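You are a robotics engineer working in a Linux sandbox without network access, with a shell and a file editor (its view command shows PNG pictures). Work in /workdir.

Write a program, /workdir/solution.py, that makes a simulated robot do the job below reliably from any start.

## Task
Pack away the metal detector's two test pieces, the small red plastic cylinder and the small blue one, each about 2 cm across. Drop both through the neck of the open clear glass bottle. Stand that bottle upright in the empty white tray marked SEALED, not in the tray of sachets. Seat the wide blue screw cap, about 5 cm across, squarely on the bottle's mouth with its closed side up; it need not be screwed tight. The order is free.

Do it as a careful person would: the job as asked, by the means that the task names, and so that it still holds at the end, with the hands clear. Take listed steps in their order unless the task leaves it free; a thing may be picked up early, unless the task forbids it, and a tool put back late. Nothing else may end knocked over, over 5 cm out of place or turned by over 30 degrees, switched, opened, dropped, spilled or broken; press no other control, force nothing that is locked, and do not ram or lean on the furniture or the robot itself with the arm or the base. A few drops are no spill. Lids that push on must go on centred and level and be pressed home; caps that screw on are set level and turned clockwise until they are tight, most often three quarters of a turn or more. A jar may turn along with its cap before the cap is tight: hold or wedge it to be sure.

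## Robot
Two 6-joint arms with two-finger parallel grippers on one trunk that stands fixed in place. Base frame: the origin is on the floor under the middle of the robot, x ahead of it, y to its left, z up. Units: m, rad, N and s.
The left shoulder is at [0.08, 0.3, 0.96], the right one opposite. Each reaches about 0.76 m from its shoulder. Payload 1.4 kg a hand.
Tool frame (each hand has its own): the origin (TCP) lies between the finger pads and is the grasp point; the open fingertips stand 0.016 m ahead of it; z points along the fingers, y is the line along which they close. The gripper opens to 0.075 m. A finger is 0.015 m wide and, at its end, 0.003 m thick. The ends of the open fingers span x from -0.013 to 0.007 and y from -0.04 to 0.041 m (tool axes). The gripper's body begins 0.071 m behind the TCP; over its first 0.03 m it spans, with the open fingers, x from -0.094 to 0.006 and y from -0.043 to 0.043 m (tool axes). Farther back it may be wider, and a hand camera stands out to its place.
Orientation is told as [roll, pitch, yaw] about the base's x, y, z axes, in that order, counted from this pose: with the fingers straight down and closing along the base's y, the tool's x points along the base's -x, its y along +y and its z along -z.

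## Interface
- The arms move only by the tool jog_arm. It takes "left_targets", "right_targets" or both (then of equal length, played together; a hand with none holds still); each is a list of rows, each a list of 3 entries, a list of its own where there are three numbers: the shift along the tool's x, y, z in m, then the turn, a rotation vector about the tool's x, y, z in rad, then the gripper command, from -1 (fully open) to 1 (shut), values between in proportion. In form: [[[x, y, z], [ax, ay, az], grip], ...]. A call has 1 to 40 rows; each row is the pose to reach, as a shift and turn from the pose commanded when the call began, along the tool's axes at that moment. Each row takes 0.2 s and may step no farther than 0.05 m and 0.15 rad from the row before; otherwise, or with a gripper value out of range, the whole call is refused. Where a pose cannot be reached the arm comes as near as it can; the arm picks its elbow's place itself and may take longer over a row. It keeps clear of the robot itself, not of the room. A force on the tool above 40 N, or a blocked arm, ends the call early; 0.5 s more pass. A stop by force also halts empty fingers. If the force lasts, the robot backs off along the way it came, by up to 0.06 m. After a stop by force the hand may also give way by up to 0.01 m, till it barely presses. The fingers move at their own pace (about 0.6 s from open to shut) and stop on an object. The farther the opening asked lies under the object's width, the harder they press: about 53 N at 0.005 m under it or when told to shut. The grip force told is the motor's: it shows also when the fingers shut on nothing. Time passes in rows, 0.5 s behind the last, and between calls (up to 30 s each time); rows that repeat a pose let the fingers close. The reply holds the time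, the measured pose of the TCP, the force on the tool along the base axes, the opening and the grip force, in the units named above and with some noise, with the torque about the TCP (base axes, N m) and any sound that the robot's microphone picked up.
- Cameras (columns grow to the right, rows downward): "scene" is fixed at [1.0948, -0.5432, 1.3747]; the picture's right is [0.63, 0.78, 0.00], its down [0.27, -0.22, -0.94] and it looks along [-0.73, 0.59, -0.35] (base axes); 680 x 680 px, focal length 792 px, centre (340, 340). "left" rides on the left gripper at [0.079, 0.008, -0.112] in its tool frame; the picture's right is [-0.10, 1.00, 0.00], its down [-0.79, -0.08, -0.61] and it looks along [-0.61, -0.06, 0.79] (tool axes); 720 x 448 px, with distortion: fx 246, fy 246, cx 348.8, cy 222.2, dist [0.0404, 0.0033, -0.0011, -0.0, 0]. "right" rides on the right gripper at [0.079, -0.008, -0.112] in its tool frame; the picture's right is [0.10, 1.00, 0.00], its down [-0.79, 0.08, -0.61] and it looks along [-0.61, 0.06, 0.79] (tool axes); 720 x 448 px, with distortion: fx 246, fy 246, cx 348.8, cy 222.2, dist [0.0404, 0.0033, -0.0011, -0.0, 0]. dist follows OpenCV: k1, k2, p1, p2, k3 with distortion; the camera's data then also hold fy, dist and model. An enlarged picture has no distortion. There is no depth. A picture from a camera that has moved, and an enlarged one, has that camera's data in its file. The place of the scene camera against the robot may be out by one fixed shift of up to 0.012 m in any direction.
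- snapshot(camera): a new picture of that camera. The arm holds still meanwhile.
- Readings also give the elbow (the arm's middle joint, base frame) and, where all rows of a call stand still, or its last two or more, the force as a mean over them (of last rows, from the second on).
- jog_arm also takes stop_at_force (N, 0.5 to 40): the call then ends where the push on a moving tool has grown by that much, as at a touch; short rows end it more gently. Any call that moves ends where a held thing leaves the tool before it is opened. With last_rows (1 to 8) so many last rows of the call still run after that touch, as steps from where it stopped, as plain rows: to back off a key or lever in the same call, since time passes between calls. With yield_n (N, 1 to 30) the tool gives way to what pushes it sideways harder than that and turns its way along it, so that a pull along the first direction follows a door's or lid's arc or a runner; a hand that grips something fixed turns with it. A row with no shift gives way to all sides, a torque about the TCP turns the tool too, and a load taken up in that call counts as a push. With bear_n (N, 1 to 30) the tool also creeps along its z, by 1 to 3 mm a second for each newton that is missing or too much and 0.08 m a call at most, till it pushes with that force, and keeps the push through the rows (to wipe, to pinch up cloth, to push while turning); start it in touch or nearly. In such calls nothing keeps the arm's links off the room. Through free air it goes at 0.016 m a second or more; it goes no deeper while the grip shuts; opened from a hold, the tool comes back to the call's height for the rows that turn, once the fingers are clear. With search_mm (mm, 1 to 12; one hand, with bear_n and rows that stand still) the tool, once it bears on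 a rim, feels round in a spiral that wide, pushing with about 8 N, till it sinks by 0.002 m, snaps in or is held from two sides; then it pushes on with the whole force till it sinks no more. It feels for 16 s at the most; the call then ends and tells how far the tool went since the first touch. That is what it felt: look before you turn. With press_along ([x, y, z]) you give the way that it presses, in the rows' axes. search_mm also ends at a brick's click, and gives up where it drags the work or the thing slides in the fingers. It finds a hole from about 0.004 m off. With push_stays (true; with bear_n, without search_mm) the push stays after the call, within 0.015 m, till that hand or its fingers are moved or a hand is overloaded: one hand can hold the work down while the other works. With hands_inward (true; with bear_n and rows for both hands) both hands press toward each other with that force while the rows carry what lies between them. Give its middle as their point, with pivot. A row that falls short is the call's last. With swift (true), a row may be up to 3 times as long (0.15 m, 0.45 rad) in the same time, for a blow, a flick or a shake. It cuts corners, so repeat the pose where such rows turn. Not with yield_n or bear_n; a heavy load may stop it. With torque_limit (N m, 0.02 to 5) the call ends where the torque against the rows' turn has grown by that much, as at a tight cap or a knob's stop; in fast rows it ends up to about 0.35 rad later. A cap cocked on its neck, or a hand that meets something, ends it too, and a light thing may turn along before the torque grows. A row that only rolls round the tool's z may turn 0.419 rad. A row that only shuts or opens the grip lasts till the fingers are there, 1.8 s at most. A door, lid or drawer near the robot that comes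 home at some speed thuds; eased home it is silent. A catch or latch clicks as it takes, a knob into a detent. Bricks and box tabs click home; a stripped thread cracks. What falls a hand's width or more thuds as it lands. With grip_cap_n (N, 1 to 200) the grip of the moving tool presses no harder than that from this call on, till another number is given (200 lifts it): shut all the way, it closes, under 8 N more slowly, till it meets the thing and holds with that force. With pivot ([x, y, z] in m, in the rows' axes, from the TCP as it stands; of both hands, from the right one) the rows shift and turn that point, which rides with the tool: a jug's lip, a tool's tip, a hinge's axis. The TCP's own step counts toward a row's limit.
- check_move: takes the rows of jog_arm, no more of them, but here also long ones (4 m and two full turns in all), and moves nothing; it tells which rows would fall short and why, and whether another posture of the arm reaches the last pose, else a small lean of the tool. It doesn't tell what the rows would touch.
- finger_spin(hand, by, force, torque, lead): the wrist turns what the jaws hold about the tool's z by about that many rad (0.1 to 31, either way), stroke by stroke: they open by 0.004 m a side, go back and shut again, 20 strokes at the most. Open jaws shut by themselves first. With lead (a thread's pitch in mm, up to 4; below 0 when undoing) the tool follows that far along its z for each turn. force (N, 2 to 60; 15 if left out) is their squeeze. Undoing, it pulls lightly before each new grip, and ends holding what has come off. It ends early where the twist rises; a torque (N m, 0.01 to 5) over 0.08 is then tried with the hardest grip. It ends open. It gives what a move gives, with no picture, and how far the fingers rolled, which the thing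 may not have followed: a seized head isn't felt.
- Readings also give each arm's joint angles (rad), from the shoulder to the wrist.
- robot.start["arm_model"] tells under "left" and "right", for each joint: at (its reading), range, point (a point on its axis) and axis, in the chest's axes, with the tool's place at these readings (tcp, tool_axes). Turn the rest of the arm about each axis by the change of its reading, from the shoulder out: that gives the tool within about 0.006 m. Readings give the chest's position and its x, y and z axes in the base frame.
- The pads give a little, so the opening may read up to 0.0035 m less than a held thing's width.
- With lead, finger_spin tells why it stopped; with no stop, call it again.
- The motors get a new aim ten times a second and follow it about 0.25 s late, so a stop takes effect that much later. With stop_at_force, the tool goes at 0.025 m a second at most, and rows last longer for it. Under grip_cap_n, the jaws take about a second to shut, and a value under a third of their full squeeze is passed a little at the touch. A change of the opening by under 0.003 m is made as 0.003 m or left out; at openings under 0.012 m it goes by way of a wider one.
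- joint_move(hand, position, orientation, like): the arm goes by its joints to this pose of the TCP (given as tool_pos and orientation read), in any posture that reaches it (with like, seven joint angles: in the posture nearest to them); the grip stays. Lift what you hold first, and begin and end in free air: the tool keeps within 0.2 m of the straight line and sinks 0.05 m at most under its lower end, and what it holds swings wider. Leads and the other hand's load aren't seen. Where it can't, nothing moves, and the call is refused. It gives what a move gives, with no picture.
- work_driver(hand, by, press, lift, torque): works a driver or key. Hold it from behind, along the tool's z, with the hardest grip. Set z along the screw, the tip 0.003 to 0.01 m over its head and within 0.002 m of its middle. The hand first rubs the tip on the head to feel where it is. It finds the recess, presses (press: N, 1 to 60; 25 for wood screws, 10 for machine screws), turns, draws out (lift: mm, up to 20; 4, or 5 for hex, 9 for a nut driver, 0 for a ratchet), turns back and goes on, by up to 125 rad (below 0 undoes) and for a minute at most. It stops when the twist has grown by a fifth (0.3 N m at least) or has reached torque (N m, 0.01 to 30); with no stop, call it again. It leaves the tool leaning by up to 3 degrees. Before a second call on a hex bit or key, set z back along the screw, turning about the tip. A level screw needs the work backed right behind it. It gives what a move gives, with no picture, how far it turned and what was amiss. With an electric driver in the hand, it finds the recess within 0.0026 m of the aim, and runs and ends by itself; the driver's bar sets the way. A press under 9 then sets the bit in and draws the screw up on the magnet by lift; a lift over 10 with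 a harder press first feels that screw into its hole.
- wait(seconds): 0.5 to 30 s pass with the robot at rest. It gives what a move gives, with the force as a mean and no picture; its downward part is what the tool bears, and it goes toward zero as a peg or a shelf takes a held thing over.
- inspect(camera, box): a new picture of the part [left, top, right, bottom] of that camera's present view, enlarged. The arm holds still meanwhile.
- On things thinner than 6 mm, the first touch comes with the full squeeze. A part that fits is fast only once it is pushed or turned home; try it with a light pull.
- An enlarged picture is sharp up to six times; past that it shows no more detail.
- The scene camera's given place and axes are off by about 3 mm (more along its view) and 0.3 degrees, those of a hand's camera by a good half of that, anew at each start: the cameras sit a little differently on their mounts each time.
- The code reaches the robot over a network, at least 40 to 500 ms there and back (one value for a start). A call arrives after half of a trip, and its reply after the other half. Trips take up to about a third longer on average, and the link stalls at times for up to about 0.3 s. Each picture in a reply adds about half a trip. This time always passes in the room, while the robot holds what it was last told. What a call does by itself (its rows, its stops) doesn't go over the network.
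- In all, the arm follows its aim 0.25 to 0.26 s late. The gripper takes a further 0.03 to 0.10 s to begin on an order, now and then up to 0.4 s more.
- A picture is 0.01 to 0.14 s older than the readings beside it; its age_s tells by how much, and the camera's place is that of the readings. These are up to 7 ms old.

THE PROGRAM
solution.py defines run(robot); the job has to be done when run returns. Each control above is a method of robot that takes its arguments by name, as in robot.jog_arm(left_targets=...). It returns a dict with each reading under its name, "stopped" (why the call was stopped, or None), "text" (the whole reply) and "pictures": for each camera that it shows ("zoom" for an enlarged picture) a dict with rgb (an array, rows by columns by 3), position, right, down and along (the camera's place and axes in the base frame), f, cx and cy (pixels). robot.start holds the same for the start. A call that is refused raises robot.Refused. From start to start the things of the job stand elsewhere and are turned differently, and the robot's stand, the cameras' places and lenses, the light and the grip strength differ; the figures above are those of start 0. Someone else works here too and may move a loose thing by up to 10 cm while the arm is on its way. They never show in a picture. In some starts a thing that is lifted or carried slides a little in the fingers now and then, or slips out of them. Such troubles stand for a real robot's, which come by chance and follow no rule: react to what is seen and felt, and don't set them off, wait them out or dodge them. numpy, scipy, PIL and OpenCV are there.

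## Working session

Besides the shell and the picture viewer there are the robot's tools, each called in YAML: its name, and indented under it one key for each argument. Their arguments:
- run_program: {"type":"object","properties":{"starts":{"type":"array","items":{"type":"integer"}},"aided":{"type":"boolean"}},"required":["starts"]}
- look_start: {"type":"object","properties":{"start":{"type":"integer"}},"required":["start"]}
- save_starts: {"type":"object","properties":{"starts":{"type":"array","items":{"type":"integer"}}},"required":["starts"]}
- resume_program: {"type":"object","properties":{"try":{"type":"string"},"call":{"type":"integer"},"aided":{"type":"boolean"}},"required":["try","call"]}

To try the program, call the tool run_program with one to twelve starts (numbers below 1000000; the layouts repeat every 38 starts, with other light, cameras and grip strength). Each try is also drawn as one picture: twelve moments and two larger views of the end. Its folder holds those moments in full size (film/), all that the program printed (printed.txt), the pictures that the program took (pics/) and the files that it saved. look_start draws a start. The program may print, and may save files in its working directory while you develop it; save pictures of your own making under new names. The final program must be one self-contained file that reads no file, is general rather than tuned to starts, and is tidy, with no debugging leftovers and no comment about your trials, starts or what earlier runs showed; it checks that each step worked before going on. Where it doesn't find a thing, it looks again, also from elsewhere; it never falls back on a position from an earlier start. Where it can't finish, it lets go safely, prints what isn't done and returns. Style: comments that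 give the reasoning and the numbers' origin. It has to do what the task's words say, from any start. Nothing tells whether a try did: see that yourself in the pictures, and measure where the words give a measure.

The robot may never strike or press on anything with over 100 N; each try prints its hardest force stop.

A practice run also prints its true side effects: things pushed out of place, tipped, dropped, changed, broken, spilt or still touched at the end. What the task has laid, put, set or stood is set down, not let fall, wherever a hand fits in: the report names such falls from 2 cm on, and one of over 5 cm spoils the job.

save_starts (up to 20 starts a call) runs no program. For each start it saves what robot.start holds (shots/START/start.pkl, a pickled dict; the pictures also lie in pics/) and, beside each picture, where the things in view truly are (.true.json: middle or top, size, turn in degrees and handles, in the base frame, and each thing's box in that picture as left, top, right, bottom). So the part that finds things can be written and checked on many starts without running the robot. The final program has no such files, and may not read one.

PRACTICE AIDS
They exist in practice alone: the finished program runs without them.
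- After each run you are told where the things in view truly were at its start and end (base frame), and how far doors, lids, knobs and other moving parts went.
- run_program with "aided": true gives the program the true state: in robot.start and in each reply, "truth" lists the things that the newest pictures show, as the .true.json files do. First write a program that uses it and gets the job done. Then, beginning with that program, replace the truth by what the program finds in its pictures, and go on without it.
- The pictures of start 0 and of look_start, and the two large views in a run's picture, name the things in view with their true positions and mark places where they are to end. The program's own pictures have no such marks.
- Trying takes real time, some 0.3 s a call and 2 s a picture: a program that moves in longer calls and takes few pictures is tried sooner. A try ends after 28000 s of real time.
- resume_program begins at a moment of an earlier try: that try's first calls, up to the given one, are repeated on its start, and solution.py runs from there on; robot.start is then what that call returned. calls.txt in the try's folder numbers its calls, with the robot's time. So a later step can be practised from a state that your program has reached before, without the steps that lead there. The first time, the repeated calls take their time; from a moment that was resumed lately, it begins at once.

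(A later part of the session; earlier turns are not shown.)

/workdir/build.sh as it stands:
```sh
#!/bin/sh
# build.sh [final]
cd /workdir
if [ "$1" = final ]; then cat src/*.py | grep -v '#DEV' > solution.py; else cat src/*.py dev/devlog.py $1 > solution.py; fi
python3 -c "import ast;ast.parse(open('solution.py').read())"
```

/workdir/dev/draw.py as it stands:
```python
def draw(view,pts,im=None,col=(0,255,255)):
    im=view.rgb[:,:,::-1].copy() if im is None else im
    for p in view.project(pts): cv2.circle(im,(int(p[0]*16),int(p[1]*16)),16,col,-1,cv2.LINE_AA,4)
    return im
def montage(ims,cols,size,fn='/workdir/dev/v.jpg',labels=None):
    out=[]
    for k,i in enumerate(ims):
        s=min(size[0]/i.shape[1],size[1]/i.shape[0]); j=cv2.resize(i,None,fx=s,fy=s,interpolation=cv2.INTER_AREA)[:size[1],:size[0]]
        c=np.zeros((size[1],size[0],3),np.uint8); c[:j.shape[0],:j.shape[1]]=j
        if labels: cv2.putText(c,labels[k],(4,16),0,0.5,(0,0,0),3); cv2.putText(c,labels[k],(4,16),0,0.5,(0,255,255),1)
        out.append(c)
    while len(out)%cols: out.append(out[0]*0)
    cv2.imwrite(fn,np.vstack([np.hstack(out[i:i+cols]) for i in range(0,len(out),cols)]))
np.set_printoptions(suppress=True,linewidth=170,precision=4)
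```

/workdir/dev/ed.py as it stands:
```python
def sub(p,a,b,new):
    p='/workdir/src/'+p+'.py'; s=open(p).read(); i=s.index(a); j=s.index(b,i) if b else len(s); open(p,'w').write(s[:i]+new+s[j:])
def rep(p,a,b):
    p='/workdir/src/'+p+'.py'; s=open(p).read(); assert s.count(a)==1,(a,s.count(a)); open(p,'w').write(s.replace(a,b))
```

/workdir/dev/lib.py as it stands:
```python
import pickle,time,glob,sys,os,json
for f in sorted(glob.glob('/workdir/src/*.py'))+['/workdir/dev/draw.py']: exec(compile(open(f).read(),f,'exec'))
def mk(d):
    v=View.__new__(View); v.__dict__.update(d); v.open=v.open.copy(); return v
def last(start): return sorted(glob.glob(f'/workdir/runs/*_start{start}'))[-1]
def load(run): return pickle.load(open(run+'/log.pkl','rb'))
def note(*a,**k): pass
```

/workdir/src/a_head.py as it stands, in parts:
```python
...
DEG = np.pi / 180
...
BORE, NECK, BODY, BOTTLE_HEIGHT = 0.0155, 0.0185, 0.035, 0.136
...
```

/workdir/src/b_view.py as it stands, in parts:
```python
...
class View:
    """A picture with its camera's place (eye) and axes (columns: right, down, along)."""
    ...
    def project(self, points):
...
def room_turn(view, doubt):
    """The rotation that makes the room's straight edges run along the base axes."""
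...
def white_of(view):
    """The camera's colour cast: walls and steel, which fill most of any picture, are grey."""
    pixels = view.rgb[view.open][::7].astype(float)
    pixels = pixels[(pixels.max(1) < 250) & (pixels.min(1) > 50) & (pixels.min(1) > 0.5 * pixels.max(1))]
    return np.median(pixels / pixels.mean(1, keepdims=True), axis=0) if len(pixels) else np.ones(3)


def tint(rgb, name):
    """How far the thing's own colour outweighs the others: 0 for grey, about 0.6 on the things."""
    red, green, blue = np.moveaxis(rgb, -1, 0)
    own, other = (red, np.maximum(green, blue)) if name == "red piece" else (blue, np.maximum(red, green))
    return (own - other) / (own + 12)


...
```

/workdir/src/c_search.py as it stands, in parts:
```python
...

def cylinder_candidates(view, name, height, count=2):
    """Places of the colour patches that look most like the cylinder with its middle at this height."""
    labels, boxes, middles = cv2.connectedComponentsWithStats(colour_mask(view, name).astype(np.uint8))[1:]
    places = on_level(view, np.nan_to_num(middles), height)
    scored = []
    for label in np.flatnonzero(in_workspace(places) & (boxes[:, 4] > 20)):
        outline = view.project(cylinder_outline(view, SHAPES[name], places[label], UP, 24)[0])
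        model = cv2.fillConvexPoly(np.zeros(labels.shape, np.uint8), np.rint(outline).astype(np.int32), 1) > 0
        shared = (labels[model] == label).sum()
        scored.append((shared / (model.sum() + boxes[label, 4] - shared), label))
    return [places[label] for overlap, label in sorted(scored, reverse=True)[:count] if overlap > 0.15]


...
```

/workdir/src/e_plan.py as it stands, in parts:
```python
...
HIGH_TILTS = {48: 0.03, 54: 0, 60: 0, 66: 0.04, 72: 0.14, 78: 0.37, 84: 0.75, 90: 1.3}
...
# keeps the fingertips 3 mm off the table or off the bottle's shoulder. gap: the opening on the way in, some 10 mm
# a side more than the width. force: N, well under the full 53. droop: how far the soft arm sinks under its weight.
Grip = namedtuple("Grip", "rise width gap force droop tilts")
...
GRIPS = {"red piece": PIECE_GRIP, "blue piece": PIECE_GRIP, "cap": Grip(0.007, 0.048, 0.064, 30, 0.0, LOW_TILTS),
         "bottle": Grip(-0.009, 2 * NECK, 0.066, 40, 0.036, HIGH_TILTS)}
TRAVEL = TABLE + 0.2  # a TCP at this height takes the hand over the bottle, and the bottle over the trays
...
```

```bash
cd /workdir && grep -vE 'sight|trayq' runs/032_start93/notes.txt | sed -n 1,70p | cut -c1-330
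```

```text
1 t2 . l 9 [0.361,0.298,1.114] [1.0,-0.1,-6.1] [-1.4,21.4,-1.4] 0.0751
2 t5 . r 9 [0.358,-0.302,1.118] [-1.9,0.1,-1.9] [-3.6,20.4,-1.5] 0.0751
3 t10 . l 21 [0.32,0.249,1.32] [-0.3,-1.0,0.2] [-9.2,0.5,4.7] 0.0751
4 t10 .anchor [0.1,-0.2,-0.1] [-6.6,1.1,5.7]
5 t15 . r 21 [0.322,-0.25,1.318] [2.3,0.2,-2.0] [2.7,2.2,2.9] 0.0751
6 t16 .anchor [1.1,0.7,-0.7] [1.3,0.5,5.4]
7 t16   TRUE test piece (0.491 0.020 0.891) 0
7 t16   TRUE lab bottle (0.646 0.137 0.948) 0
7 t16   TRUE test piece (0.466 0.116 0.891) 0
7 t16   TRUE tray (0.561 -0.144 0.900) 0
7 t16   TRUE cap (0.480 0.220 0.893) 0
24 t16 bottle left [0.652,0.14,1.018] ([0.651,0.14,1.021] [0.0,0.0,1.0] 0.575)
24 t16 survey 0 (blue piece) [0.651,0.14,1.016] red([0.469,0.119,0.892] [0.0,0.0,1.0] 1.859) blu(None None 0.000) cap([0.485,0.223,0.893] [0.0,0.0,1.0] 2.900) ([0.001,-0.002,0.006] [-0.008,0.004,0.004] [0.007,-0.002,-0.009])
25 t28 . l 6 [0.44,0.17,1.262] [0.0,-0.4,2.5] [-3.6,-10.7,-4.6] 0.0751
26 t28 .anchor [0.1,0.1,2.5] [-3.6,-10.7,-2.6]
27 t30 . r 6 [0.44,-0.17,1.262] [0.0,0.5,1.9] [0.6,-4.2,4.3] 0.0751
28 t31 .anchor [0.9,0.4,-1.3] [-5.6,3.8,2.7]
40 t31 survey 1 (blue piece) [0.651,0.14,1.016] red([0.464,0.121,0.892] [0.0,0.0,1.0] 1.859) blu(None None 0.000) cap([0.485,0.223,0.893] [0.0,0.0,1.0] 2.900) ([-0.002,0.001,0.006] [0.0,0.0,0.0] [0.002,-0.001,-0.009])
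41 t40 . l 15 [0.361,0.23,1.128] [0.8,-0.3,-2.3] [9.2,4.3,-3.5] 0.0751
42 t41 .anchor [0.9,-0.2,-2.2] [7.7,4.9,-4.7]
43 t45 . r 15 [0.361,-0.23,1.13] [1.4,-0.4,0.1] [-7.7,4.9,5.7] 0.0751
44 t46 .anchor [0.2,-0.3,-0.9] [-8.4,6.7,3.7]
57 t46 survey 2 () [0.651,0.14,1.016] red([0.467,0.118,0.891] [0.0,0.0,1.0] 2.721) blu([0.493,0.021,0.891] [0.0,0.0,1.0] 1.738) cap([0.485,0.223,0.893] [0.0,0.0,1.0] 2.900) ([-0.002,0.004,0.001] [-0.003,-0.001,-0.002] [0.005,-0.003,-0.009])
57 t46 plan bottle True left 66 0.115 [0.564,-0.122,1.02]
58 t56 . r 19 [0.321,-0.248,1.318] [1.2,1.6,-2.3] [4.0,10.7,-0.9] 0.0751
59 t57 .anchor [0.1,0.5,-0.7] [2.9,6.2,-1.0]
60 t60 . l 10 [0.619,0.149,1.081] [-3.8,1.1,-2.1] [1.7,5.7,-0.5] 0.0659
61 t61 . l 2 [0.62,0.149,1.083] [-2.5,0.8,3.0] [0.1,-2.3,-1.2] 0.0659
63 t61 close bottle left [-2.9,-8.6,2.7] [0.0,0.0,1.0] 0.584 twist [0.7,1.2,5.2]
63 t61 excess -93.269
64 t63 . l 5 [0.636,0.137,1.054] [-0.6,2.3,9.5] [1.5,-11.5,-1.7] 0.0659
65 t64 . l 1 [0.637,0.136,1.046] [-0.3,2.9,8.4] [1.2,-10.0,-0.2] 0.0659
66 t65 . l 3 [0.648,0.133,1.022] [-0.1,1.3,7.9] [2.2,-3.5,1.2] 0.0659
67 t66 . l 1 [0.649,0.132,1.019] [0.6,1.8,9.7] [0.5,-11.8,0.1] 0.0659
68 t67 . l 1 [0.649,0.133,1.015] [0.9,2.8,8.9] [-3.4,-12.9,1.8] 0.0659
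69 t69 . l 3 [0.648,0.132,1.011] [0.0,2.0,4.8] [-0.5,-9.9,5.2] 0.0366
69 t69 grip bottle 0.0366 [-0.4,0.5,-3.2] [2.9,8.6,-2.7]
70 t72 . l 8 [0.642,0.134,1.057] [-6.4,2.3,-20.0] [17.8,63.3,-0.3] 0.0366
71 t73 TEXT (heard: thud stopped in row 4 (left hand): the held thing left the tool; the commanded pose is now the measured one)
71 t73 . l 4 [0.646,0.134,1.132] [-2.3,1.6,8.9] [-5.7,-21.9,2.1] 0.0067
72 t74 .anchor [0.4,0.7,-0.5] [0.0,0.0,0.0]
72 t74 setback the left arm fell short of its aim
73 t76 . l 3 [0.646,0.134,1.132] [0.4,0.7,-0.5] [0.0,0.0,0.0] 0.0666
74 t80 . l 21 [0.323,0.25,1.322] [2.9,0.1,2.0] [-5.8,2.7,-0.4] 0.0751
75 t81 .anchor [0.7,-0.6,1.0] [-1.7,-0.3,-1.9]
76 t81   TRUE test piece (0.491 -0.004 0.891) 0
76 t81   TRUE lab bottle (0.527 0.040 0.914) 91
76 t81   TRUE test piece (0.204 0.456 0.011) 90
94 t81 bottle left [0.432,0.096,1.018] ([0.449,0.078,1.008] [0.0,0.0,1.0] 0.000)
95 t81 bottle right [0.432,0.096,1.018] ([0.435,0.1,1.023] [0.0,0.0,1.0] 0.333)
96 t81 bottle scene [0.432,0.096,1.018] ([0.435,0.084,1.006] [0.0,0.0,1.0] 0.089)
97 t81 bottle left [0.344,0.068,1.018] ([0.348,0.063,0.982] [0.0,0.0,1.0] 0.126)
98 t81 bottle scene [0.344,0.068,1.018] ([0.365,0.027,1.036] [0.0,0.0,1.0] 0.113)
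99 t81 bottle right [0.432,-0.076,1.018] ([0.461,-0.043,0.94] [0.0,0.0,1.0] 0.123)
100 t81 bottle left [0.432,-0.076,1.018] ([0.428,-0.067,1.027] [0.0,0.0,1.0] 0.199)
101 t81 bottle scene [0.432,-0.076,1.018] ([0.452,-0.095,1.019] [0.0,0.0,1.0] 0.192)
101 t81 survey 0 (bottle red piece) None red(None None 0.000) blu([0.499,-0.005,0.892] [0.0,0.0,1.0] 0.923) cap([0.489,0.223,0.892] [0.0,0.0,1.0] 1.943) ([0.005,-0.002,0.006] [-0.005,0.002,0.005] [0.005,-0.003,-0.009])
102 t97 . l 6 [0.439,0.173,1.261] [-1.3,2.7,1.2] [-3.0,-6.8,-1.8] 0.0751
103 t98 .anchor [0.4,0.9,0.7] [-0.3,-2.3,-3.0]
104 t100 . r 6 [0.439,-0.169,1.258] [-1.3,1.1,-2.5] [-0.7,4.6,6.7] 0.0751
105 t100 .anchor [-1.0,1.2,1.2] [2.0,-0.0,5.6]
121 t100 bottle right [0.448,-0.08,1.018] ([0.453,-0.075,1.007] [0.0,0.0,1.0] 0.228)
122 t100 bottle left [0.448,-0.08,1.018] ([0.445,-0.097,0.984] [0.0,0.0,1.0] 0.156)
123 t100 bottle scene [0.448,-0.08,1.018] ([0.451,-0.095,1.019] [0.0,0.0,1.0] 0.183)
124 t100 bottle right [0.672,-0.204,1.018] ([0.661,-0.217,1.031] [0.0,0.0,1.0] 0.062)
125 t100 bottle left [0.672,-0.204,1.018] ([0.701,-0.249,0.983] [0.0,0.0,1.0] 0.162)
126 t100 bottle scene [0.672,-0.204,1.018] ([0.672,-0.218,1.013] [0.0,0.0,1.0] 0.163)
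127 t100 bottle left [0.436,-0.048,1.018] ([0.442,-0.048,1.003] [0.0,0.0,1.0] 0.096)
128 t100 bottle scene [0.436,-0.048,1.018] ([0.427,-0.017,1.003] [0.0,0.0,1.0] 0.176)
128 t100 survey 1 (bottle red piece) None red(None None 0.000) blu([0.499,-0.005,0.892] [0.0,0.0,1.0] 0.923) cap([0.489,0.223,0.892] [0.0,0.0,1.0] 1.943) ([0.0,0.0,0.008] [0.0,0.0,0.0] [0.005,-0.003,-0.009])
```

View /workdir/runs/032_start93/film.png

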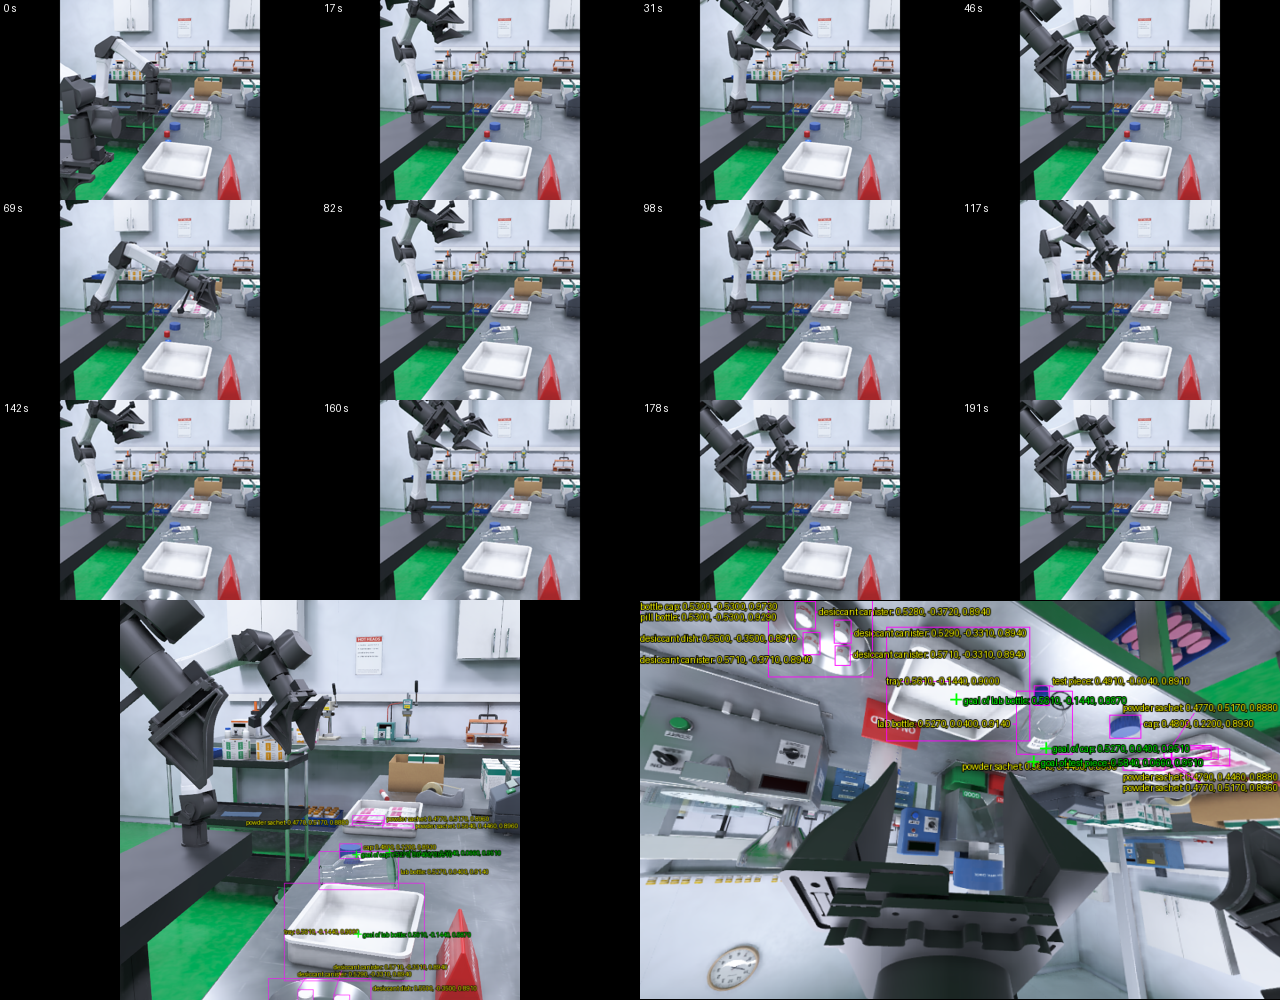

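```bash
cd /workdir && ls runs | wc -l; grep -l "left the tool" runs/*/notes.txt runs/*/printed.txt 2>/dev/null; for r in runs/032_start{85,88,90,92,94} runs/031_start{76,80}; do echo $r; grep -A9 'grip bottle 0.03' $r/notes.txt | grep -vE 'tray' | cut -c1-130; done
```

```text
112
runs/022_start19/notes.txt
runs/032_start93/notes.txt
runs/022_start19/printed.txt
runs/032_start85
30 t39 grip bottle 0.0363 [1.7,-0.7,-5.7] [4.6,-1.6,-5.6]
31 t41 . l 7 [0.752,0.19,1.048] [-2.2,-0.1,-35.3] [17.2,80.2,-4.0] 0.0359
32 t42 . l 4 [0.727,0.195,1.094] [0.8,-0.3,-37.8] [18.2,85.1,-4.0] 0.0359
33 t46 . l 15 [0.552,-0.026,1.097] [-1.7,2.3,-34.8] [55.4,82.5,2.1] 0.0359
34 t46   TRUE lab bottle (0.549 -0.020 1.026) 6
35 t46   TRUE lab bottle (0.548 -0.019 1.026) 6
36 t49 . l 1 [0.551,-0.026,1.097] [-2.2,2.0,-34.8] [55.5,82.4,0.1] 0.0359
37 t51 . l 7 [0.551,-0.024,1.046] [-2.6,3.4,-33.2] [53.9,79.8,3.0] 0.0359
runs/032_start88
36 t44 grip bottle 0.0366 [0.399,-0.767,-1.063] [10.8,2.6,-8.5]
37 t46 . l 8 [0.695,0.151,1.026] [-4.4,-0.0,-35.0] [21.8,84.2,1.1] 0.0366
38 t47 . l 4 [0.671,0.157,1.068] [-1.0,-0.7,-37.7] [23.1,91.1,-0.7] 0.0366
39 t50 . l 11 [0.584,-0.023,1.086] [-6.2,5.0,-19.3] [31.1,53.3,0.0] 0.0366
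40 t52 . l 7 [0.585,-0.023,1.019] [-5.0,5.1,-34.4] [49.5,83.2,-4.6] 0.0366
41 t53 . l 1 [0.584,-0.022,1.016] [-5.6,5.5,-32.5] [48.7,80.1,-2.9] 0.0366
42 t54 . l 1 [0.585,-0.023,1.01] [-5.4,5.0,-32.6] [48.6,77.8,-3.2] 0.0366
43 t55 . l 1 [0.584,-0.022,1.005] [-5.7,5.6,-33.4] [48.2,79.2,-2.9] 0.0366
44 t56 . l 1 [0.585,-0.022,1.001] [-5.3,5.4,-32.0] [47.6,78.4,-2.9] 0.0366
45 t56 . l 1 [0.584,-0.022,0.995] [-6.0,5.3,-32.9] [47.5,76.1,-3.2] 0.0366
--
86 t96 grip bottle 0.0363 [0.9,0.118,-0.921] [9.5,-6.2,-1.1]
87 t99 . r 8 [0.576,-0.033,1.073] [-5.2,-3.2,-15.7] [-24.9,44.5,0.0] 0.0363
88 t100 . r 4 [0.579,-0.033,1.117] [-2.8,-3.7,-15.6] [-28.4,44.8,1.8] 0.0363
89 t103 . r 9 [0.63,-0.195,1.118] [-4.2,-0.6,-15.3] [-12.6,49.1,5.3] 0.0363
90 t103   TRUE lab bottle (0.622 -0.197 1.042) 3
92 t106 . r 1 [0.63,-0.195,1.118] [-4.2,-1.0,-15.1] [-12.2,47.2,5.3] 0.0363
93 t108 . r 7 [0.629,-0.194,1.056] [-4.7,-0.2,-28.9] [-16.8,81.0,4.4] 0.0363
94 t109 . r 1 [0.629,-0.194,1.052] [-5.0,-0.2,-28.0] [-17.5,78.8,2.8] 0.0363
runs/032_start90
39 t45 grip bottle 0.0363 [0.469,-0.384,1.382] [3.0,8.2,-1.6]
40 t47 . r 6 [0.711,-0.012,1.027] [-1.5,-0.5,-40.4] [-36.8,78.3,-1.6] 0.0363
41 t49 . r 4 [0.693,-0.019,1.066] [-0.5,0.7,-42.5] [-41.6,89.4,0.6] 0.0363
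42 t53 . r 18 [0.588,-0.343,1.081] [-2.3,2.7,-30.6] [11.0,89.4,-3.5] 0.0363
43 t53   TRUE lab bottle (0.579 -0.343 1.031) 5
45 t56 . r 1 [0.588,-0.343,1.081] [-2.3,2.9,-30.6] [10.4,89.5,-3.4] 0.0363
46 t58 . r 7 [0.584,-0.345,1.045] [-6.6,1.1,-18.6] [9.9,69.3,-3.8] 0.0363
47 t58 . r 1 [0.583,-0.345,1.038] [-6.8,1.0,-19.9] [10.3,71.3,-3.8] 0.0363
runs/032_start92
67 t77 grip bottle 0.0367 [0.9,1.1,2.6] [2.7,-6.6,-2.5]
68 t79 . r 8 [0.757,-0.157,1.053] [-4.8,-0.1,-20.9] [-14.9,64.6,2.7] 0.0367
69 t80 . r 4 [0.743,-0.16,1.067] [0.9,0.7,-47.4] [-22.6,102.8,2.0] 0.0367
70 t83 . r 9 [0.597,-0.252,1.088] [-2.8,1.6,-29.7] [-9.2,91.5,2.5] 0.0367
71 t83   TRUE lab bottle (0.589 -0.253 1.028) 6
73 t86 . r 1 [0.597,-0.252,1.088] [-2.7,1.4,-29.9] [-9.2,91.5,2.5] 0.0367
74 t88 . r 7 [0.593,-0.253,1.048] [-6.6,0.6,-21.5] [-8.0,77.5,0.4] 0.0367
75 t89 . r 1 [0.592,-0.253,1.044] [-7.3,0.7,-20.5] [-7.5,77.5,3.3] 0.0367
runs/032_start94
32 t42 grip bottle 0.0363 [0.748,0.221,-0.787] [-1.2,-2.6,-3.1]
33 t44 . r 8 [0.63,0.002,1.051] [-4.5,-0.5,-31.3] [-42.2,74.7,2.1] 0.0363
34 t46 . r 4 [0.607,-0.012,1.096] [-0.7,-0.3,-30.1] [-37.8,71.1,1.4] 0.0363
35 t50 . r 15 [0.554,-0.302,1.103] [-4.4,0.4,-23.8] [-5.1,80.7,-2.8] 0.0363
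36 t50   TRUE lab bottle (0.546 -0.301 1.036) 5
38 t53 . r 1 [0.554,-0.301,1.102] [-4.7,0.5,-24.2] [-5.0,81.7,-2.8] 0.0363
39 t55 . r 7 [0.552,-0.301,1.054] [-6.4,0.6,-24.5] [-2.8,83.5,0.7] 0.0363
40 t56 . r 1 [0.553,-0.301,1.05] [-5.9,0.6,-24.2] [-3.6,80.6,-0.2] 0.0363
runs/031_start76
30 t40 grip bottle 0.0367 [1.0,-1.1,-2.3] [3.5,-4.1,-3.7]
31 t43 . l 8 [0.668,0.122,1.054] [-5.0,1.9,-14.6] [14.6,52.0,0.2] 0.0367
32 t44 . l 4 [0.643,0.128,1.079] [-1.9,-0.3,-34.9] [25.0,87.5,-1.8] 0.0367
33 t48 . l 15 [0.491,-0.124,1.099] [-1.9,3.7,-14.9] [35.2,38.9,-0.1] 0.0367
34 t48   TRUE lab bottle (0.487 -0.127 1.035) 5
35 t48   TRUE lab bottle (0.488 -0.128 1.039) 4
36 t51 . l 1 [0.491,-0.124,1.095] [-2.4,3.6,-18.9] [42.2,46.1,-0.1] 0.0367
37 t53 . l 7 [0.495,-0.128,1.034] [-3.6,4.9,-30.6] [58.8,63.3,-0.1] 0.0367
runs/031_start80
32 t50 grip bottle 0.0363 [0.6,-0.7,3.3] [-3.2,-8.4,-1.2]
33 t52 . l 7 [0.684,0.15,1.039] [-3.4,0.9,-43.3] [23.2,98.8,0.3] 0.0363
34 t54 . l 4 [0.687,0.149,1.078] [0.0,-0.5,-45.1] [23.2,98.8,0.3] 0.0363
35 t59 . l 19 [0.562,-0.205,1.101] [-0.3,2.9,-25.4] [51.5,53.7,5.9] 0.0363
36 t59   TRUE lab bottle (0.559 -0.199 1.032) 3
38 t63 . l 1 [0.562,-0.206,1.102] [-0.5,2.8,-25.1] [49.6,52.9,5.9] 0.0363
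39 t65 . l 7 [0.563,-0.206,1.033] [0.5,2.2,-45.5] [77.8,80.3,6.2] 0.0363
40 t66 . l 1 [0.562,-0.206,1.029] [0.2,2.3,-45.1] [77.9,80.0,5.2] 0.0363
```

```bash
cd /workdir && grep -B8 -A3 "left the tool" runs/022_start19/notes.txt | cut -c1-200; cat runs/022_start19/printed.txt | head; cat dev/t_drop.py | head -30
```

```text
27 t34 . l 1 [0.743,0.193,1.032] [-0.2,3.7,7.0] [2.5,-8.4,-1.5] 0.0659
28 t35 . l 1 [0.743,0.192,1.032] [0.5,4.4,5.8] [0.8,-9.8,-0.9] 0.0659
29 t36 . l 3 [0.751,0.191,1.004] [-2.8,2.8,-0.6] [3.0,10.9,2.1] 0.0659
30 t37 . l 1 [0.754,0.19,1.009] [-1.7,3.5,4.3] [0.9,-0.5,3.8] 0.0659
31 t38 . l 1 [0.754,0.189,1.01] [-0.8,3.9,8.9] [-0.3,-9.5,3.8] 0.0659
32 t38 . l 1 [0.754,0.188,1.005] [-0.7,3.1,8.0] [-0.1,-11.3,3.5] 0.0659
33 t41 . l 3 [0.754,0.186,1.006] [-0.6,1.6,8.7] [-2.7,-13.6,1.7] 0.0359
33 t41 grip bottle 0.0359 [0.5,-2.0,1.6] [-0.2,-4.7,2.6]
34 t43 TEXT (stopped in row 7 (left hand): the held thing left the tool; the commanded pose is now the measured one)
34 t43 . l 8 [0.755,0.188,1.046] [0.7,1.8,-25.9] [2.7,13.6,0.3] 0.0086
34 t43 setback the left arm stopped: stopped in row 7 (left hand): the held thing left the tool; the commanded pose is now the measured one
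35 t45 . l 7 [0.743,0.19,1.124] [0.2,-0.6,11.7] [-2.7,-25.3,-0.6] 0.0
36 t46 TEXT (left hand out of reach, approached as far as the arm can: row 3 (row 3: the arm is stretched; short by 0.007 m and 0.017 rad))
36 t46 . l 5 [0.698,0.198,1.128] [39.3,-7.0,-24.2] [-11.3,-67.8,-2.6] 0.0
Trying again: the left arm stopped: stopped in row 7 (left hand): the held thing left the tool; the commanded pose is now the measured one.
Giving up: the left arm stopped: out of reach.
Not done: the red piece is not in the bottle; the blue piece is not in the bottle; the bottle is not in the SEALED tray; the cap is not seated.

_pick=Job.pick; _dropped=set()
def pick(self,name,transfer):
    if 'piece' in name and name not in _dropped:
        h=transfer.hand; p=self.layout.places[name]
        yaw=np.arctan2(*transfer.pick_tool[1::-1,2])
        _pick(self,name,transfer._replace(tilt=59,pick_tool=attitude(yaw,59*DEG)))
        _dropped.add(name)
        goal=np.array([p[0]*0+self.layout.trays[0].centre[0]-.07,-.11,.896])
        self.set_down(name,transfer._replace(goal=goal,goal_tool=attitude(h.bearing(goal)+(.5 if name[0]=='r' else -.9),2*DEG)))
        self.astray.add(name)
        raise Setback('TEST DROP '+name)
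    _pick(self,name,transfer)
Job.pick=pick
```

```bash
cd /workdir && echo 'GRIPS["bottle"] = GRIPS["bottle"]._replace(force=200)' > dev/t_force.py && ./build.sh dev/t_force.py; grep -E 'sight|survey' runs/032_start93/notes.txt | head -30 | cut -c1-170;  grep -E 'TRUE lab|grip|close|plan|setback' runs/032_start92/notes.txt | head -14 | cut -c1-170
```

```text
10 t16 .sight red piece left ([0.566,0.448,0.872] [0.0,0.0,1.0] 0.342) [0.342]
11 t16 .sight red piece left ([0.459,0.44,0.906] [0.0,0.0,1.0] 0.294) [0.294]
12 t16 .sight red piece right ([0.554,-0.548,0.936] [0.0,0.0,1.0] 0.166) [0.166]
13 t16 .sight red piece right ([0.477,0.113,0.889] [0.0,0.0,1.0] 0.960) [0.96]
14 t16 .sight red piece scene ([0.462,0.124,0.899] [0.0,0.0,1.0] 0.899) [0.899]
15 t16 .sight blue piece left ([0.382,0.486,0.868] [0.0,0.0,1.0] 0.238) [0.238]
16 t16 .sight blue piece left ([0.464,0.223,0.933] [0.0,0.0,1.0] 0.226) [0.226]
17 t16 .sight blue piece right ([0.465,0.18,0.925] [0.0,0.0,1.0] 0.297) [0.297]
18 t16 .sight blue piece right ([0.367,0.101,0.909] [0.0,0.0,1.0] 0.293) [0.293]
19 t16 .sight blue piece scene ([0.493,0.201,0.914] [0.0,0.0,1.0] 0.340) [0.34]
20 t16 .sight blue piece scene ([0.346,0.514,0.89] [0.0,0.0,1.0] 0.493) [0.493]
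21 t16 .sight cap left ([0.485,0.225,0.887] [0.0,0.0,1.0] 0.981) [0.981]
22 t16 .sight cap right ([0.494,0.221,0.886] [0.0,0.0,1.0] 0.949) [0.949]
23 t16 .sight cap scene ([0.478,0.222,0.903] [0.0,0.0,1.0] 0.970) [0.97]
24 t16 survey 0 (blue piece) [0.651,0.14,1.016] red([0.469,0.119,0.892] [0.0,0.0,1.0] 1.859) blu(None None 0.000) cap([0.485,0.223,0.893] [0.0,0.0,1.0] 2.900) ([0.001,-0.
32 t31 .sight red piece left ([0.466,0.119,0.887] [0.0,0.0,1.0] 0.960) [0.96]
33 t31 .sight red piece scene ([0.47,0.122,0.89] [0.0,0.0,1.0] 0.899) [0.899]
34 t31 .sight blue piece left ([0.453,0.222,1.004] [0.0,0.0,1.0] 0.207) [0.207]
35 t31 .sight blue piece right ([0.489,0.204,0.913] [0.0,0.0,1.0] 0.221) [0.221]
36 t31 .sight blue piece scene ([0.309,0.434,0.891] [0.0,0.0,1.0] 0.391) [0.391]
37 t31 .sight blue piece scene ([0.502,0.192,0.907] [0.0,0.0,1.0] 0.326) [0.326]
38 t31 .sight cap left ([0.481,0.223,0.885] [0.0,0.0,1.0] 0.987) [0.987]
39 t31 .sight cap right ([0.489,0.217,0.891] [0.0,0.0,1.0] 0.362) [0.362]
40 t31 .sight cap scene ([0.485,0.22,0.894] [0.0,0.0,1.0] 0.971) [0.971]
40 t31 survey 1 (blue piece) [0.651,0.14,1.016] red([0.464,0.121,0.892] [0.0,0.0,1.0] 1.859) blu(None None 0.000) cap([0.485,0.223,0.893] [0.0,0.0,1.0] 2.900) ([-0.002,0.
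48 t46 .sight red piece left ([0.469,0.114,0.892] [0.0,0.0,1.0] 0.900) [0.9]
49 t46 .sight red piece right ([0.472,0.119,0.893] [0.0,0.0,1.0] 0.921) [0.921]
50 t46 .sight red piece scene ([0.464,0.122,0.89] [0.0,0.0,1.0] 0.899) [0.899]
51 t46 .sight blue piece left ([0.495,0.017,0.89] [0.0,0.0,1.0] 0.855) [0.855]
52 t46 .sight blue piece right ([0.497,0.021,0.894] [0.0,0.0,1.0] 0.883) [0.883]
7 t16   TRUE lab bottle (0.764 -0.087 0.948) 0
21 t16 plan bottle True right 84 0.755 [0.601,-0.26,1.02]
25 t30 close bottle right [-5.5,5.5,2.8] [0.0,0.0,1.0] 0.545 twist [-1.493,-1.212,-0.694]
38 t45 grip bottle 0.0 [-1.414,-0.282,-0.928] [5.5,-5.5,-2.8]
39 t47 setback the fingers did not close on the bottle
44 t55   TRUE lab bottle (0.763 -0.160 0.948) 0
58 t55 plan bottle True right 78 0.370 [0.601,-0.26,1.02]
62 t69 close bottle right [2.7,1.1,-0.3] [0.0,0.0,1.0] 0.579 twist [-1.8,-1.2,-0.8]
67 t77 grip bottle 0.0367 [0.9,1.1,2.6] [2.7,-6.6,-2.5]
71 t83   TRUE lab bottle (0.589 -0.253 1.028) 6
91 t106   TRUE lab bottle (0.590 -0.254 0.952) 0
105 t106 plan blue piece True right 47 0.144 [0.592,-0.26,1.039]
109 t122 close blue piece right [2.3,-2.1,1.6] [0.0,0.0,1.0] 0.903 twist [-1.421,-1.139,-0.582]
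115 t129 grip blue piece 0.0226 [2.4,1.7,2.4] [0.4,-4.5,-4.1]
```

run_program:
  starts: [93]
  aided: true

```text
start 93: the program ran to its end; ended at 341 s after 321 calls; force stops 0; side effects: none; picture: runs/033_start93/film.png
truly, at the start (base frame, m): test piece middle [0.491, 0.02, 0.891], turned -6.0 degrees; lab bottle middle [0.646, 0.137, 0.948], turned -109.0 degrees; test piece middle [0.466, 0.116, 0.891], turned 36.0 degrees; tray middle [0.561, -0.144, 0.9], turned 87.0 degrees; cap middle [0.48, 0.22, 0.893], turned 90.0 degrees; desiccant canister middle [0.529, -0.331, 0.894], turned 80.0 degrees; powder sachet middle [0.479, 0.446, 0.888], turned 89.0 degrees; desiccant dish middle [0.55, -0.35, 0.891], turned 90.0 degrees; desiccant canister middle [0.571, -0.331, 0.894], turned 66.0 degrees; powder sachet middle [0.477, 0.517, 0.888], turned 88.0 degrees; powder sachet middle [0.477, 0.517, 0.896], turned 87.0 degrees; powder sachet middle [0.564, 0.446, 0.888], turned 92.0 degrees; powder sachet middle [0.564, 0.446, 0.896], turned 92.0 degrees; pill bottle middle [0.53, -0.53, 0.929], turned 46.0 degrees; tray middle [0.52, 0.55, 0.895], turned -90.0 degrees; powder sachet middle [0.477, 0.584, 0.888], turned 93.0 degrees
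truly, at the end (base frame, m): lab bottle middle [0.562, -0.118, 0.952], turned -136.0 degrees; tray middle [0.561, -0.144, 0.9], turned 87.0 degrees; cap middle [0.562, -0.118, 1.017], turned 59.0 degrees
truly, parts that move: metal detector reject flap turns from 0 (shut) to 50 (open) degrees: -0 at the start, -0 to -0 on the way, -0 at the end; metal detector main switch turns from 0 (shut) to 90 (open) degrees: 0 at the start, 0 to 0 on the way, 0 at the end; metal detector reset button slides from 0 (shut) to 3 (open) mm: -0 at the start, -0 to -0 on the way, -0 at the end; capsule counter count dial turns from 0 (shut) to 180 (open) degrees: 0 at the start, 0 to 0 on the way, 0 at the end
Done.
```

```bash
cd /workdir && grep -A9 'grip bottle' runs/033_start93/notes.txt | cut -c1-150; grep -E 'both|TEXT|grip' runs/033_start93/notes.txt | cut -c1-150; python3 -c "
exec(open('dev/lib.py').read())
fs=sorted(glob.glob('runs/032_start93/pics/01[012]_*.png')); print(fs)
montage([cv2.imread(f) for f in fs],2,(720,448))"
```

```text
68 t66 grip bottle 0.0363 [0.255,0.174,1.038] [2.6,6.6,-2.9]
69 t69 . l 8 [0.642,0.134,1.063] [-6.1,2.0,-18.4] [17.6,60.2,1.9] 0.0363
70 t70 . l 4 [0.642,0.134,1.105] [-6.1,2.1,-19.0] [17.1,59.2,1.0] 0.0363
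71 t74 . l 14 [0.551,-0.115,1.102] [-0.5,2.5,-24.2] [45.2,54.9,6.8] 0.0359
72 t74   TRUE lab bottle (0.545 -0.104 1.034) 4
73 t74   TRUE lab bottle (0.545 -0.104 1.032) 4
73 t74 trayq 0.624 [0.564,-0.146,0.92]
73 t74 tray [0.564,-0.146,0.92] [0.564,-0.143,0.92]
74 t76 . l 1 [0.55,-0.115,1.105] [-0.7,2.4,-21.2] [40.7,49.3,6.1] 0.0359
75 t78 . l 8 [0.561,-0.125,1.046] [-2.7,2.9,-31.5] [54.3,65.8,5.1] 0.0359
68 t66 grip bottle 0.0363 [0.255,0.174,1.038] [2.6,6.6,-2.9]
154 t150 grip red piece 0.0226 [1.016,0.82,0.972] [-3.9,2.5,-2.0]
160 t160 both red piece [2.3,1.0,24.3] [0.0,0.0] 0.786 0.557 [-3.6,0.1,-1.7] [8.4,1.9,4.8]
162 t163 both red piece [1.3,-0.1,9.0] [0.0,0.0] 0.758 0.502 [-0.477,-0.002,-0.126] [8.3,1.9,5.0]
164 t167 both red piece [1.7,0.9,8.6] [0.0,0.0] 0.757 0.498 [-0.142,0.3,0.109] [8.2,1.9,5.0]
166 t171 both red piece [-0.2,0.4,9.4] [0.0,0.0] 0.744 0.505 [0.026,-0.091,0.219] [8.1,1.9,4.9]
169 t175 TEXT (heard: thud)
236 t235 grip blue piece 0.0226 [1.205,0.828,0.197] [-1.2,-0.2,-1.7]
242 t244 both blue piece [1.9,0.3,23.3] [0.0,0.0] 0.787 0.555 [-2.8,1.1,-1.7] [7.9,1.6,5.3]
244 t248 both blue piece [1.1,-0.2,8.2] [0.0,0.0] 0.762 0.490 [-0.225,-0.155,0.314] [7.3,1.5,5.3]
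247 t252 TEXT (heard: thud)
283 t292 grip cap 0.0455 [-0.8,-1.1,-2.2] [2.8,1.7,-1.0]
289 t302 both cap [-1.8,2.2,27.9] [0.002,-0.008] 0.917 0.461 [1.8,1.3,-1.1] [2.0,1.8,3.2]
292 t306 both cap [-0.4,1.0,12.7] [-0.005,-0.012] 0.897 0.527 [1.6,1.0,-0.7] [2.0,2.0,3.3]
295 t309 both cap [-2.2,-1.4,5.6] [-0.0,-0.01] 0.898 0.467 [0.675,1.04,-1.088] [3.1,1.3,3.8]
298 t313 both cap [-3.2,0.0,7.0] [0.002,-0.008] 0.913 0.474 [0.035,-0.64,0.972] [2.0,2.0,3.6]
301 t318 both cap [-1.0,-0.8,13.2] [-0.009,-0.012] 0.906 0.517 [-0.306,0.322,-0.113] [1.9,2.2,3.4]
304 t321 both cap [-2.0,-0.6,5.8] [-0.004,-0.01] 0.883 0.447 [0.203,0.136,-0.105] [2.1,2.2,3.2]
['runs/032_start93/pics/010_right.png', 'runs/032_start93/pics/011_scene.png', 'runs/032_start93/pics/012_zoom.png']
```

View /workdir/dev/v.jpg

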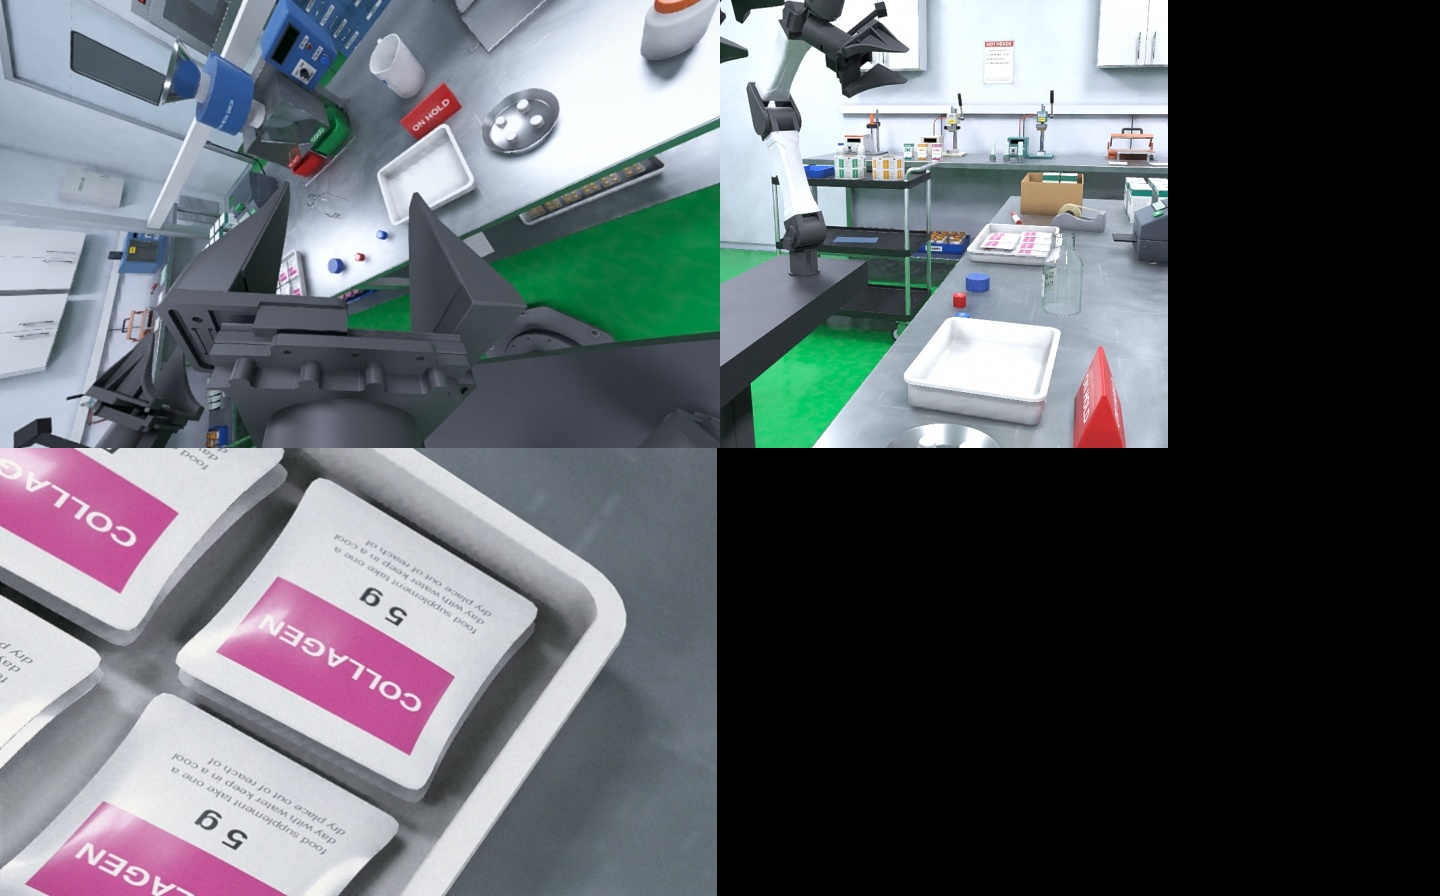

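```bash
cd /workdir && ls runs/032_start93/pics | grep -E 'left|right|scene' | grep png | head -12 | tr '\n' ' '; python3 - <<'E'
exec(open('dev/lib.py').read())
ims=[]
for f in sorted(glob.glob('runs/032_start93/pics/*_left.png')+glob.glob('runs/032_start93/pics/*_right.png'))[2:6]:
    j=json.load(open(f[:-3]+'json')); j['rgb']=cv2.imread(f)[:,:,::-1]
    v=View(j); v.white=white_of(v); v.axes=room_turn(v,5*DEG)@v.axes
    u,w=v.project(np.array([.48,.07,.891])).astype(int)
    c=v.rgb[max(w-45,0):w+45,u-45:u+45]
    ims.append(cv2.resize(c[:,:,::-1],None,fx=4,fy=4,interpolation=cv2.INTER_NEAREST))
    t=np.maximum(tint(cv2.blur(c,(3,3))/v.white,'cap'),tint(cv2.blur(c,(3,3))/v.white,'red piece'))
    m=np.dstack([np.clip(t*400,0,255),np.clip(t*400,0,255),(t>.22)*255]).astype(np.uint8)
    ims.append(cv2.resize(m,None,fx=4,fy=4,interpolation=cv2.INTER_NEAREST))
    print(f,v.white,cylinder_candidates(v,'blue piece',.891,5))
montage(ims,4,(360,360))
E
```

```text
000_left.png 000_right.png 000_scene.png 009_left.png 010_right.png 011_scene.png 033_left.png 034_right.png 035_scene.png 051_left.png 052_right.png 053_scene.png runs/032_start93/pics/009_left.png [0.9424 0.9946 1.0645] [array([0.3716, 0.4816, 0.891 ]), array([0.4753, 0.2333, 0.891 ])]
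runs/032_start93/pics/010_right.png [0.9211 0.9882 1.0947] [array([0.4832, 0.1984, 0.891 ]), array([0.3756, 0.1413, 0.891 ]), array([0.4964, 0.0086, 0.891 ])]
runs/032_start93/pics/033_left.png [0.9429 0.9953 1.0633] [array([ 0.9181, -0.257 ,  0.891 ]), array([0.4712, 0.2265, 0.891 ])]
runs/032_start93/pics/034_right.png [0.9231 0.9898 1.0921] [array([0.4885, 0.2136, 0.891 ])]
```

View /workdir/dev/v.jpg

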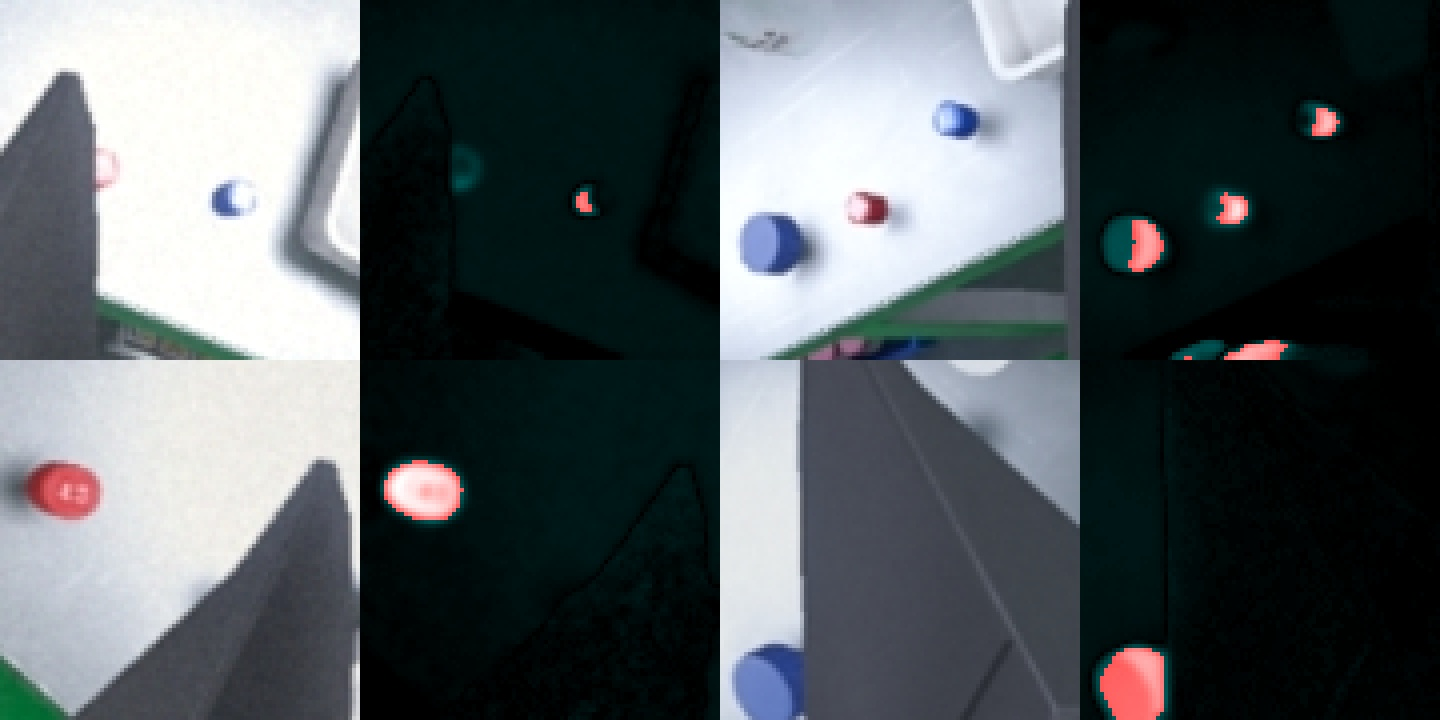

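```bash
cd /workdir && python3 - <<'E'
exec(open('dev/ed.py').read())
rep('c_search','''def cylinder_candidates(view, name, height, count=2):
    """Places of the colour patches that look most like the cylinder with its middle at this height."""''','''def cylinder_candidates(view, name, height, count=3):
    """Places of the colour patches that look most like the cylinder with its middle at this height. Glare may
    bleach its top, so a poor likeness will do."""''')
rep('e_plan','''# a side more than the width. force: N, well under the full 53. droop: how far the soft arm sinks under its weight.''','''# a side more than the width. force: N, about half of the full squeeze for plastic and all of it for the heavy,
# smooth glass. droop: how far the soft arm sinks under its weight.''')
rep('e_plan','Grip(-0.009, 2 * NECK, 0.066, 40, 0.036, HIGH_TILTS)','Grip(-0.009, 2 * NECK, 0.066, 60, 0.036, HIGH_TILTS)')
E
grep -n 'stopped' src/*.py | cut -c1-170; grep -E 'plan|setback|TRUE (lab|test|cap)' runs/032_start87/notes.txt | cut -c1-120
```

```text
src/d_arm.py:207:            if self.reply["stopped"] or fell_short:
src/d_arm.py:211:                raise Setback(self.reply["stopped"] or f"the {self.name} arm fell short of its aim")
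7 t17   TRUE test piece (0.548 0.196 0.891) 0
7 t17   TRUE lab bottle (0.689 0.224 0.948) 0
7 t17   TRUE test piece (0.553 0.105 0.891) 0
7 t17   TRUE cap (0.580 0.265 0.893) 0
22 t17 plan bottle True left 72 0.688 [0.6,-0.11,1.02]
38 t51   TRUE lab bottle (0.584 -0.104 1.030) 3
57 t75   TRUE lab bottle (0.592 -0.110 0.952) 0
72 t75 plan red piece True right 51 0.253 [0.6,-0.109,1.039]
89 t114   TRUE test piece (0.595 -0.110 1.055) 1
99 t129   TRUE test piece (0.583 -0.106 0.900) 180
116 t129 plan blue piece False left 42 1.753 [0.567,0.075,0.891]
146 t187   TRUE test piece (0.564 0.070 0.891) 0
158 t187 plan blue piece True right 51 0.253 [0.599,-0.112,1.039]
173 t219   TRUE test piece (0.592 -0.118 1.052) 2
197 t260   TRUE test piece (0.600 -0.103 0.901) 90
211 t260 plan cap False left 42 1.594 [0.575,0.075,0.893]
243 t318   TRUE cap (0.571 0.072 0.893) 0
250 t318 plan cap True right 47 0.083 [0.599,-0.112,1.041]
270 t354   TRUE cap (0.592 -0.112 1.045) 2
292 t381   TRUE cap (0.592 -0.110 1.017) 0
```

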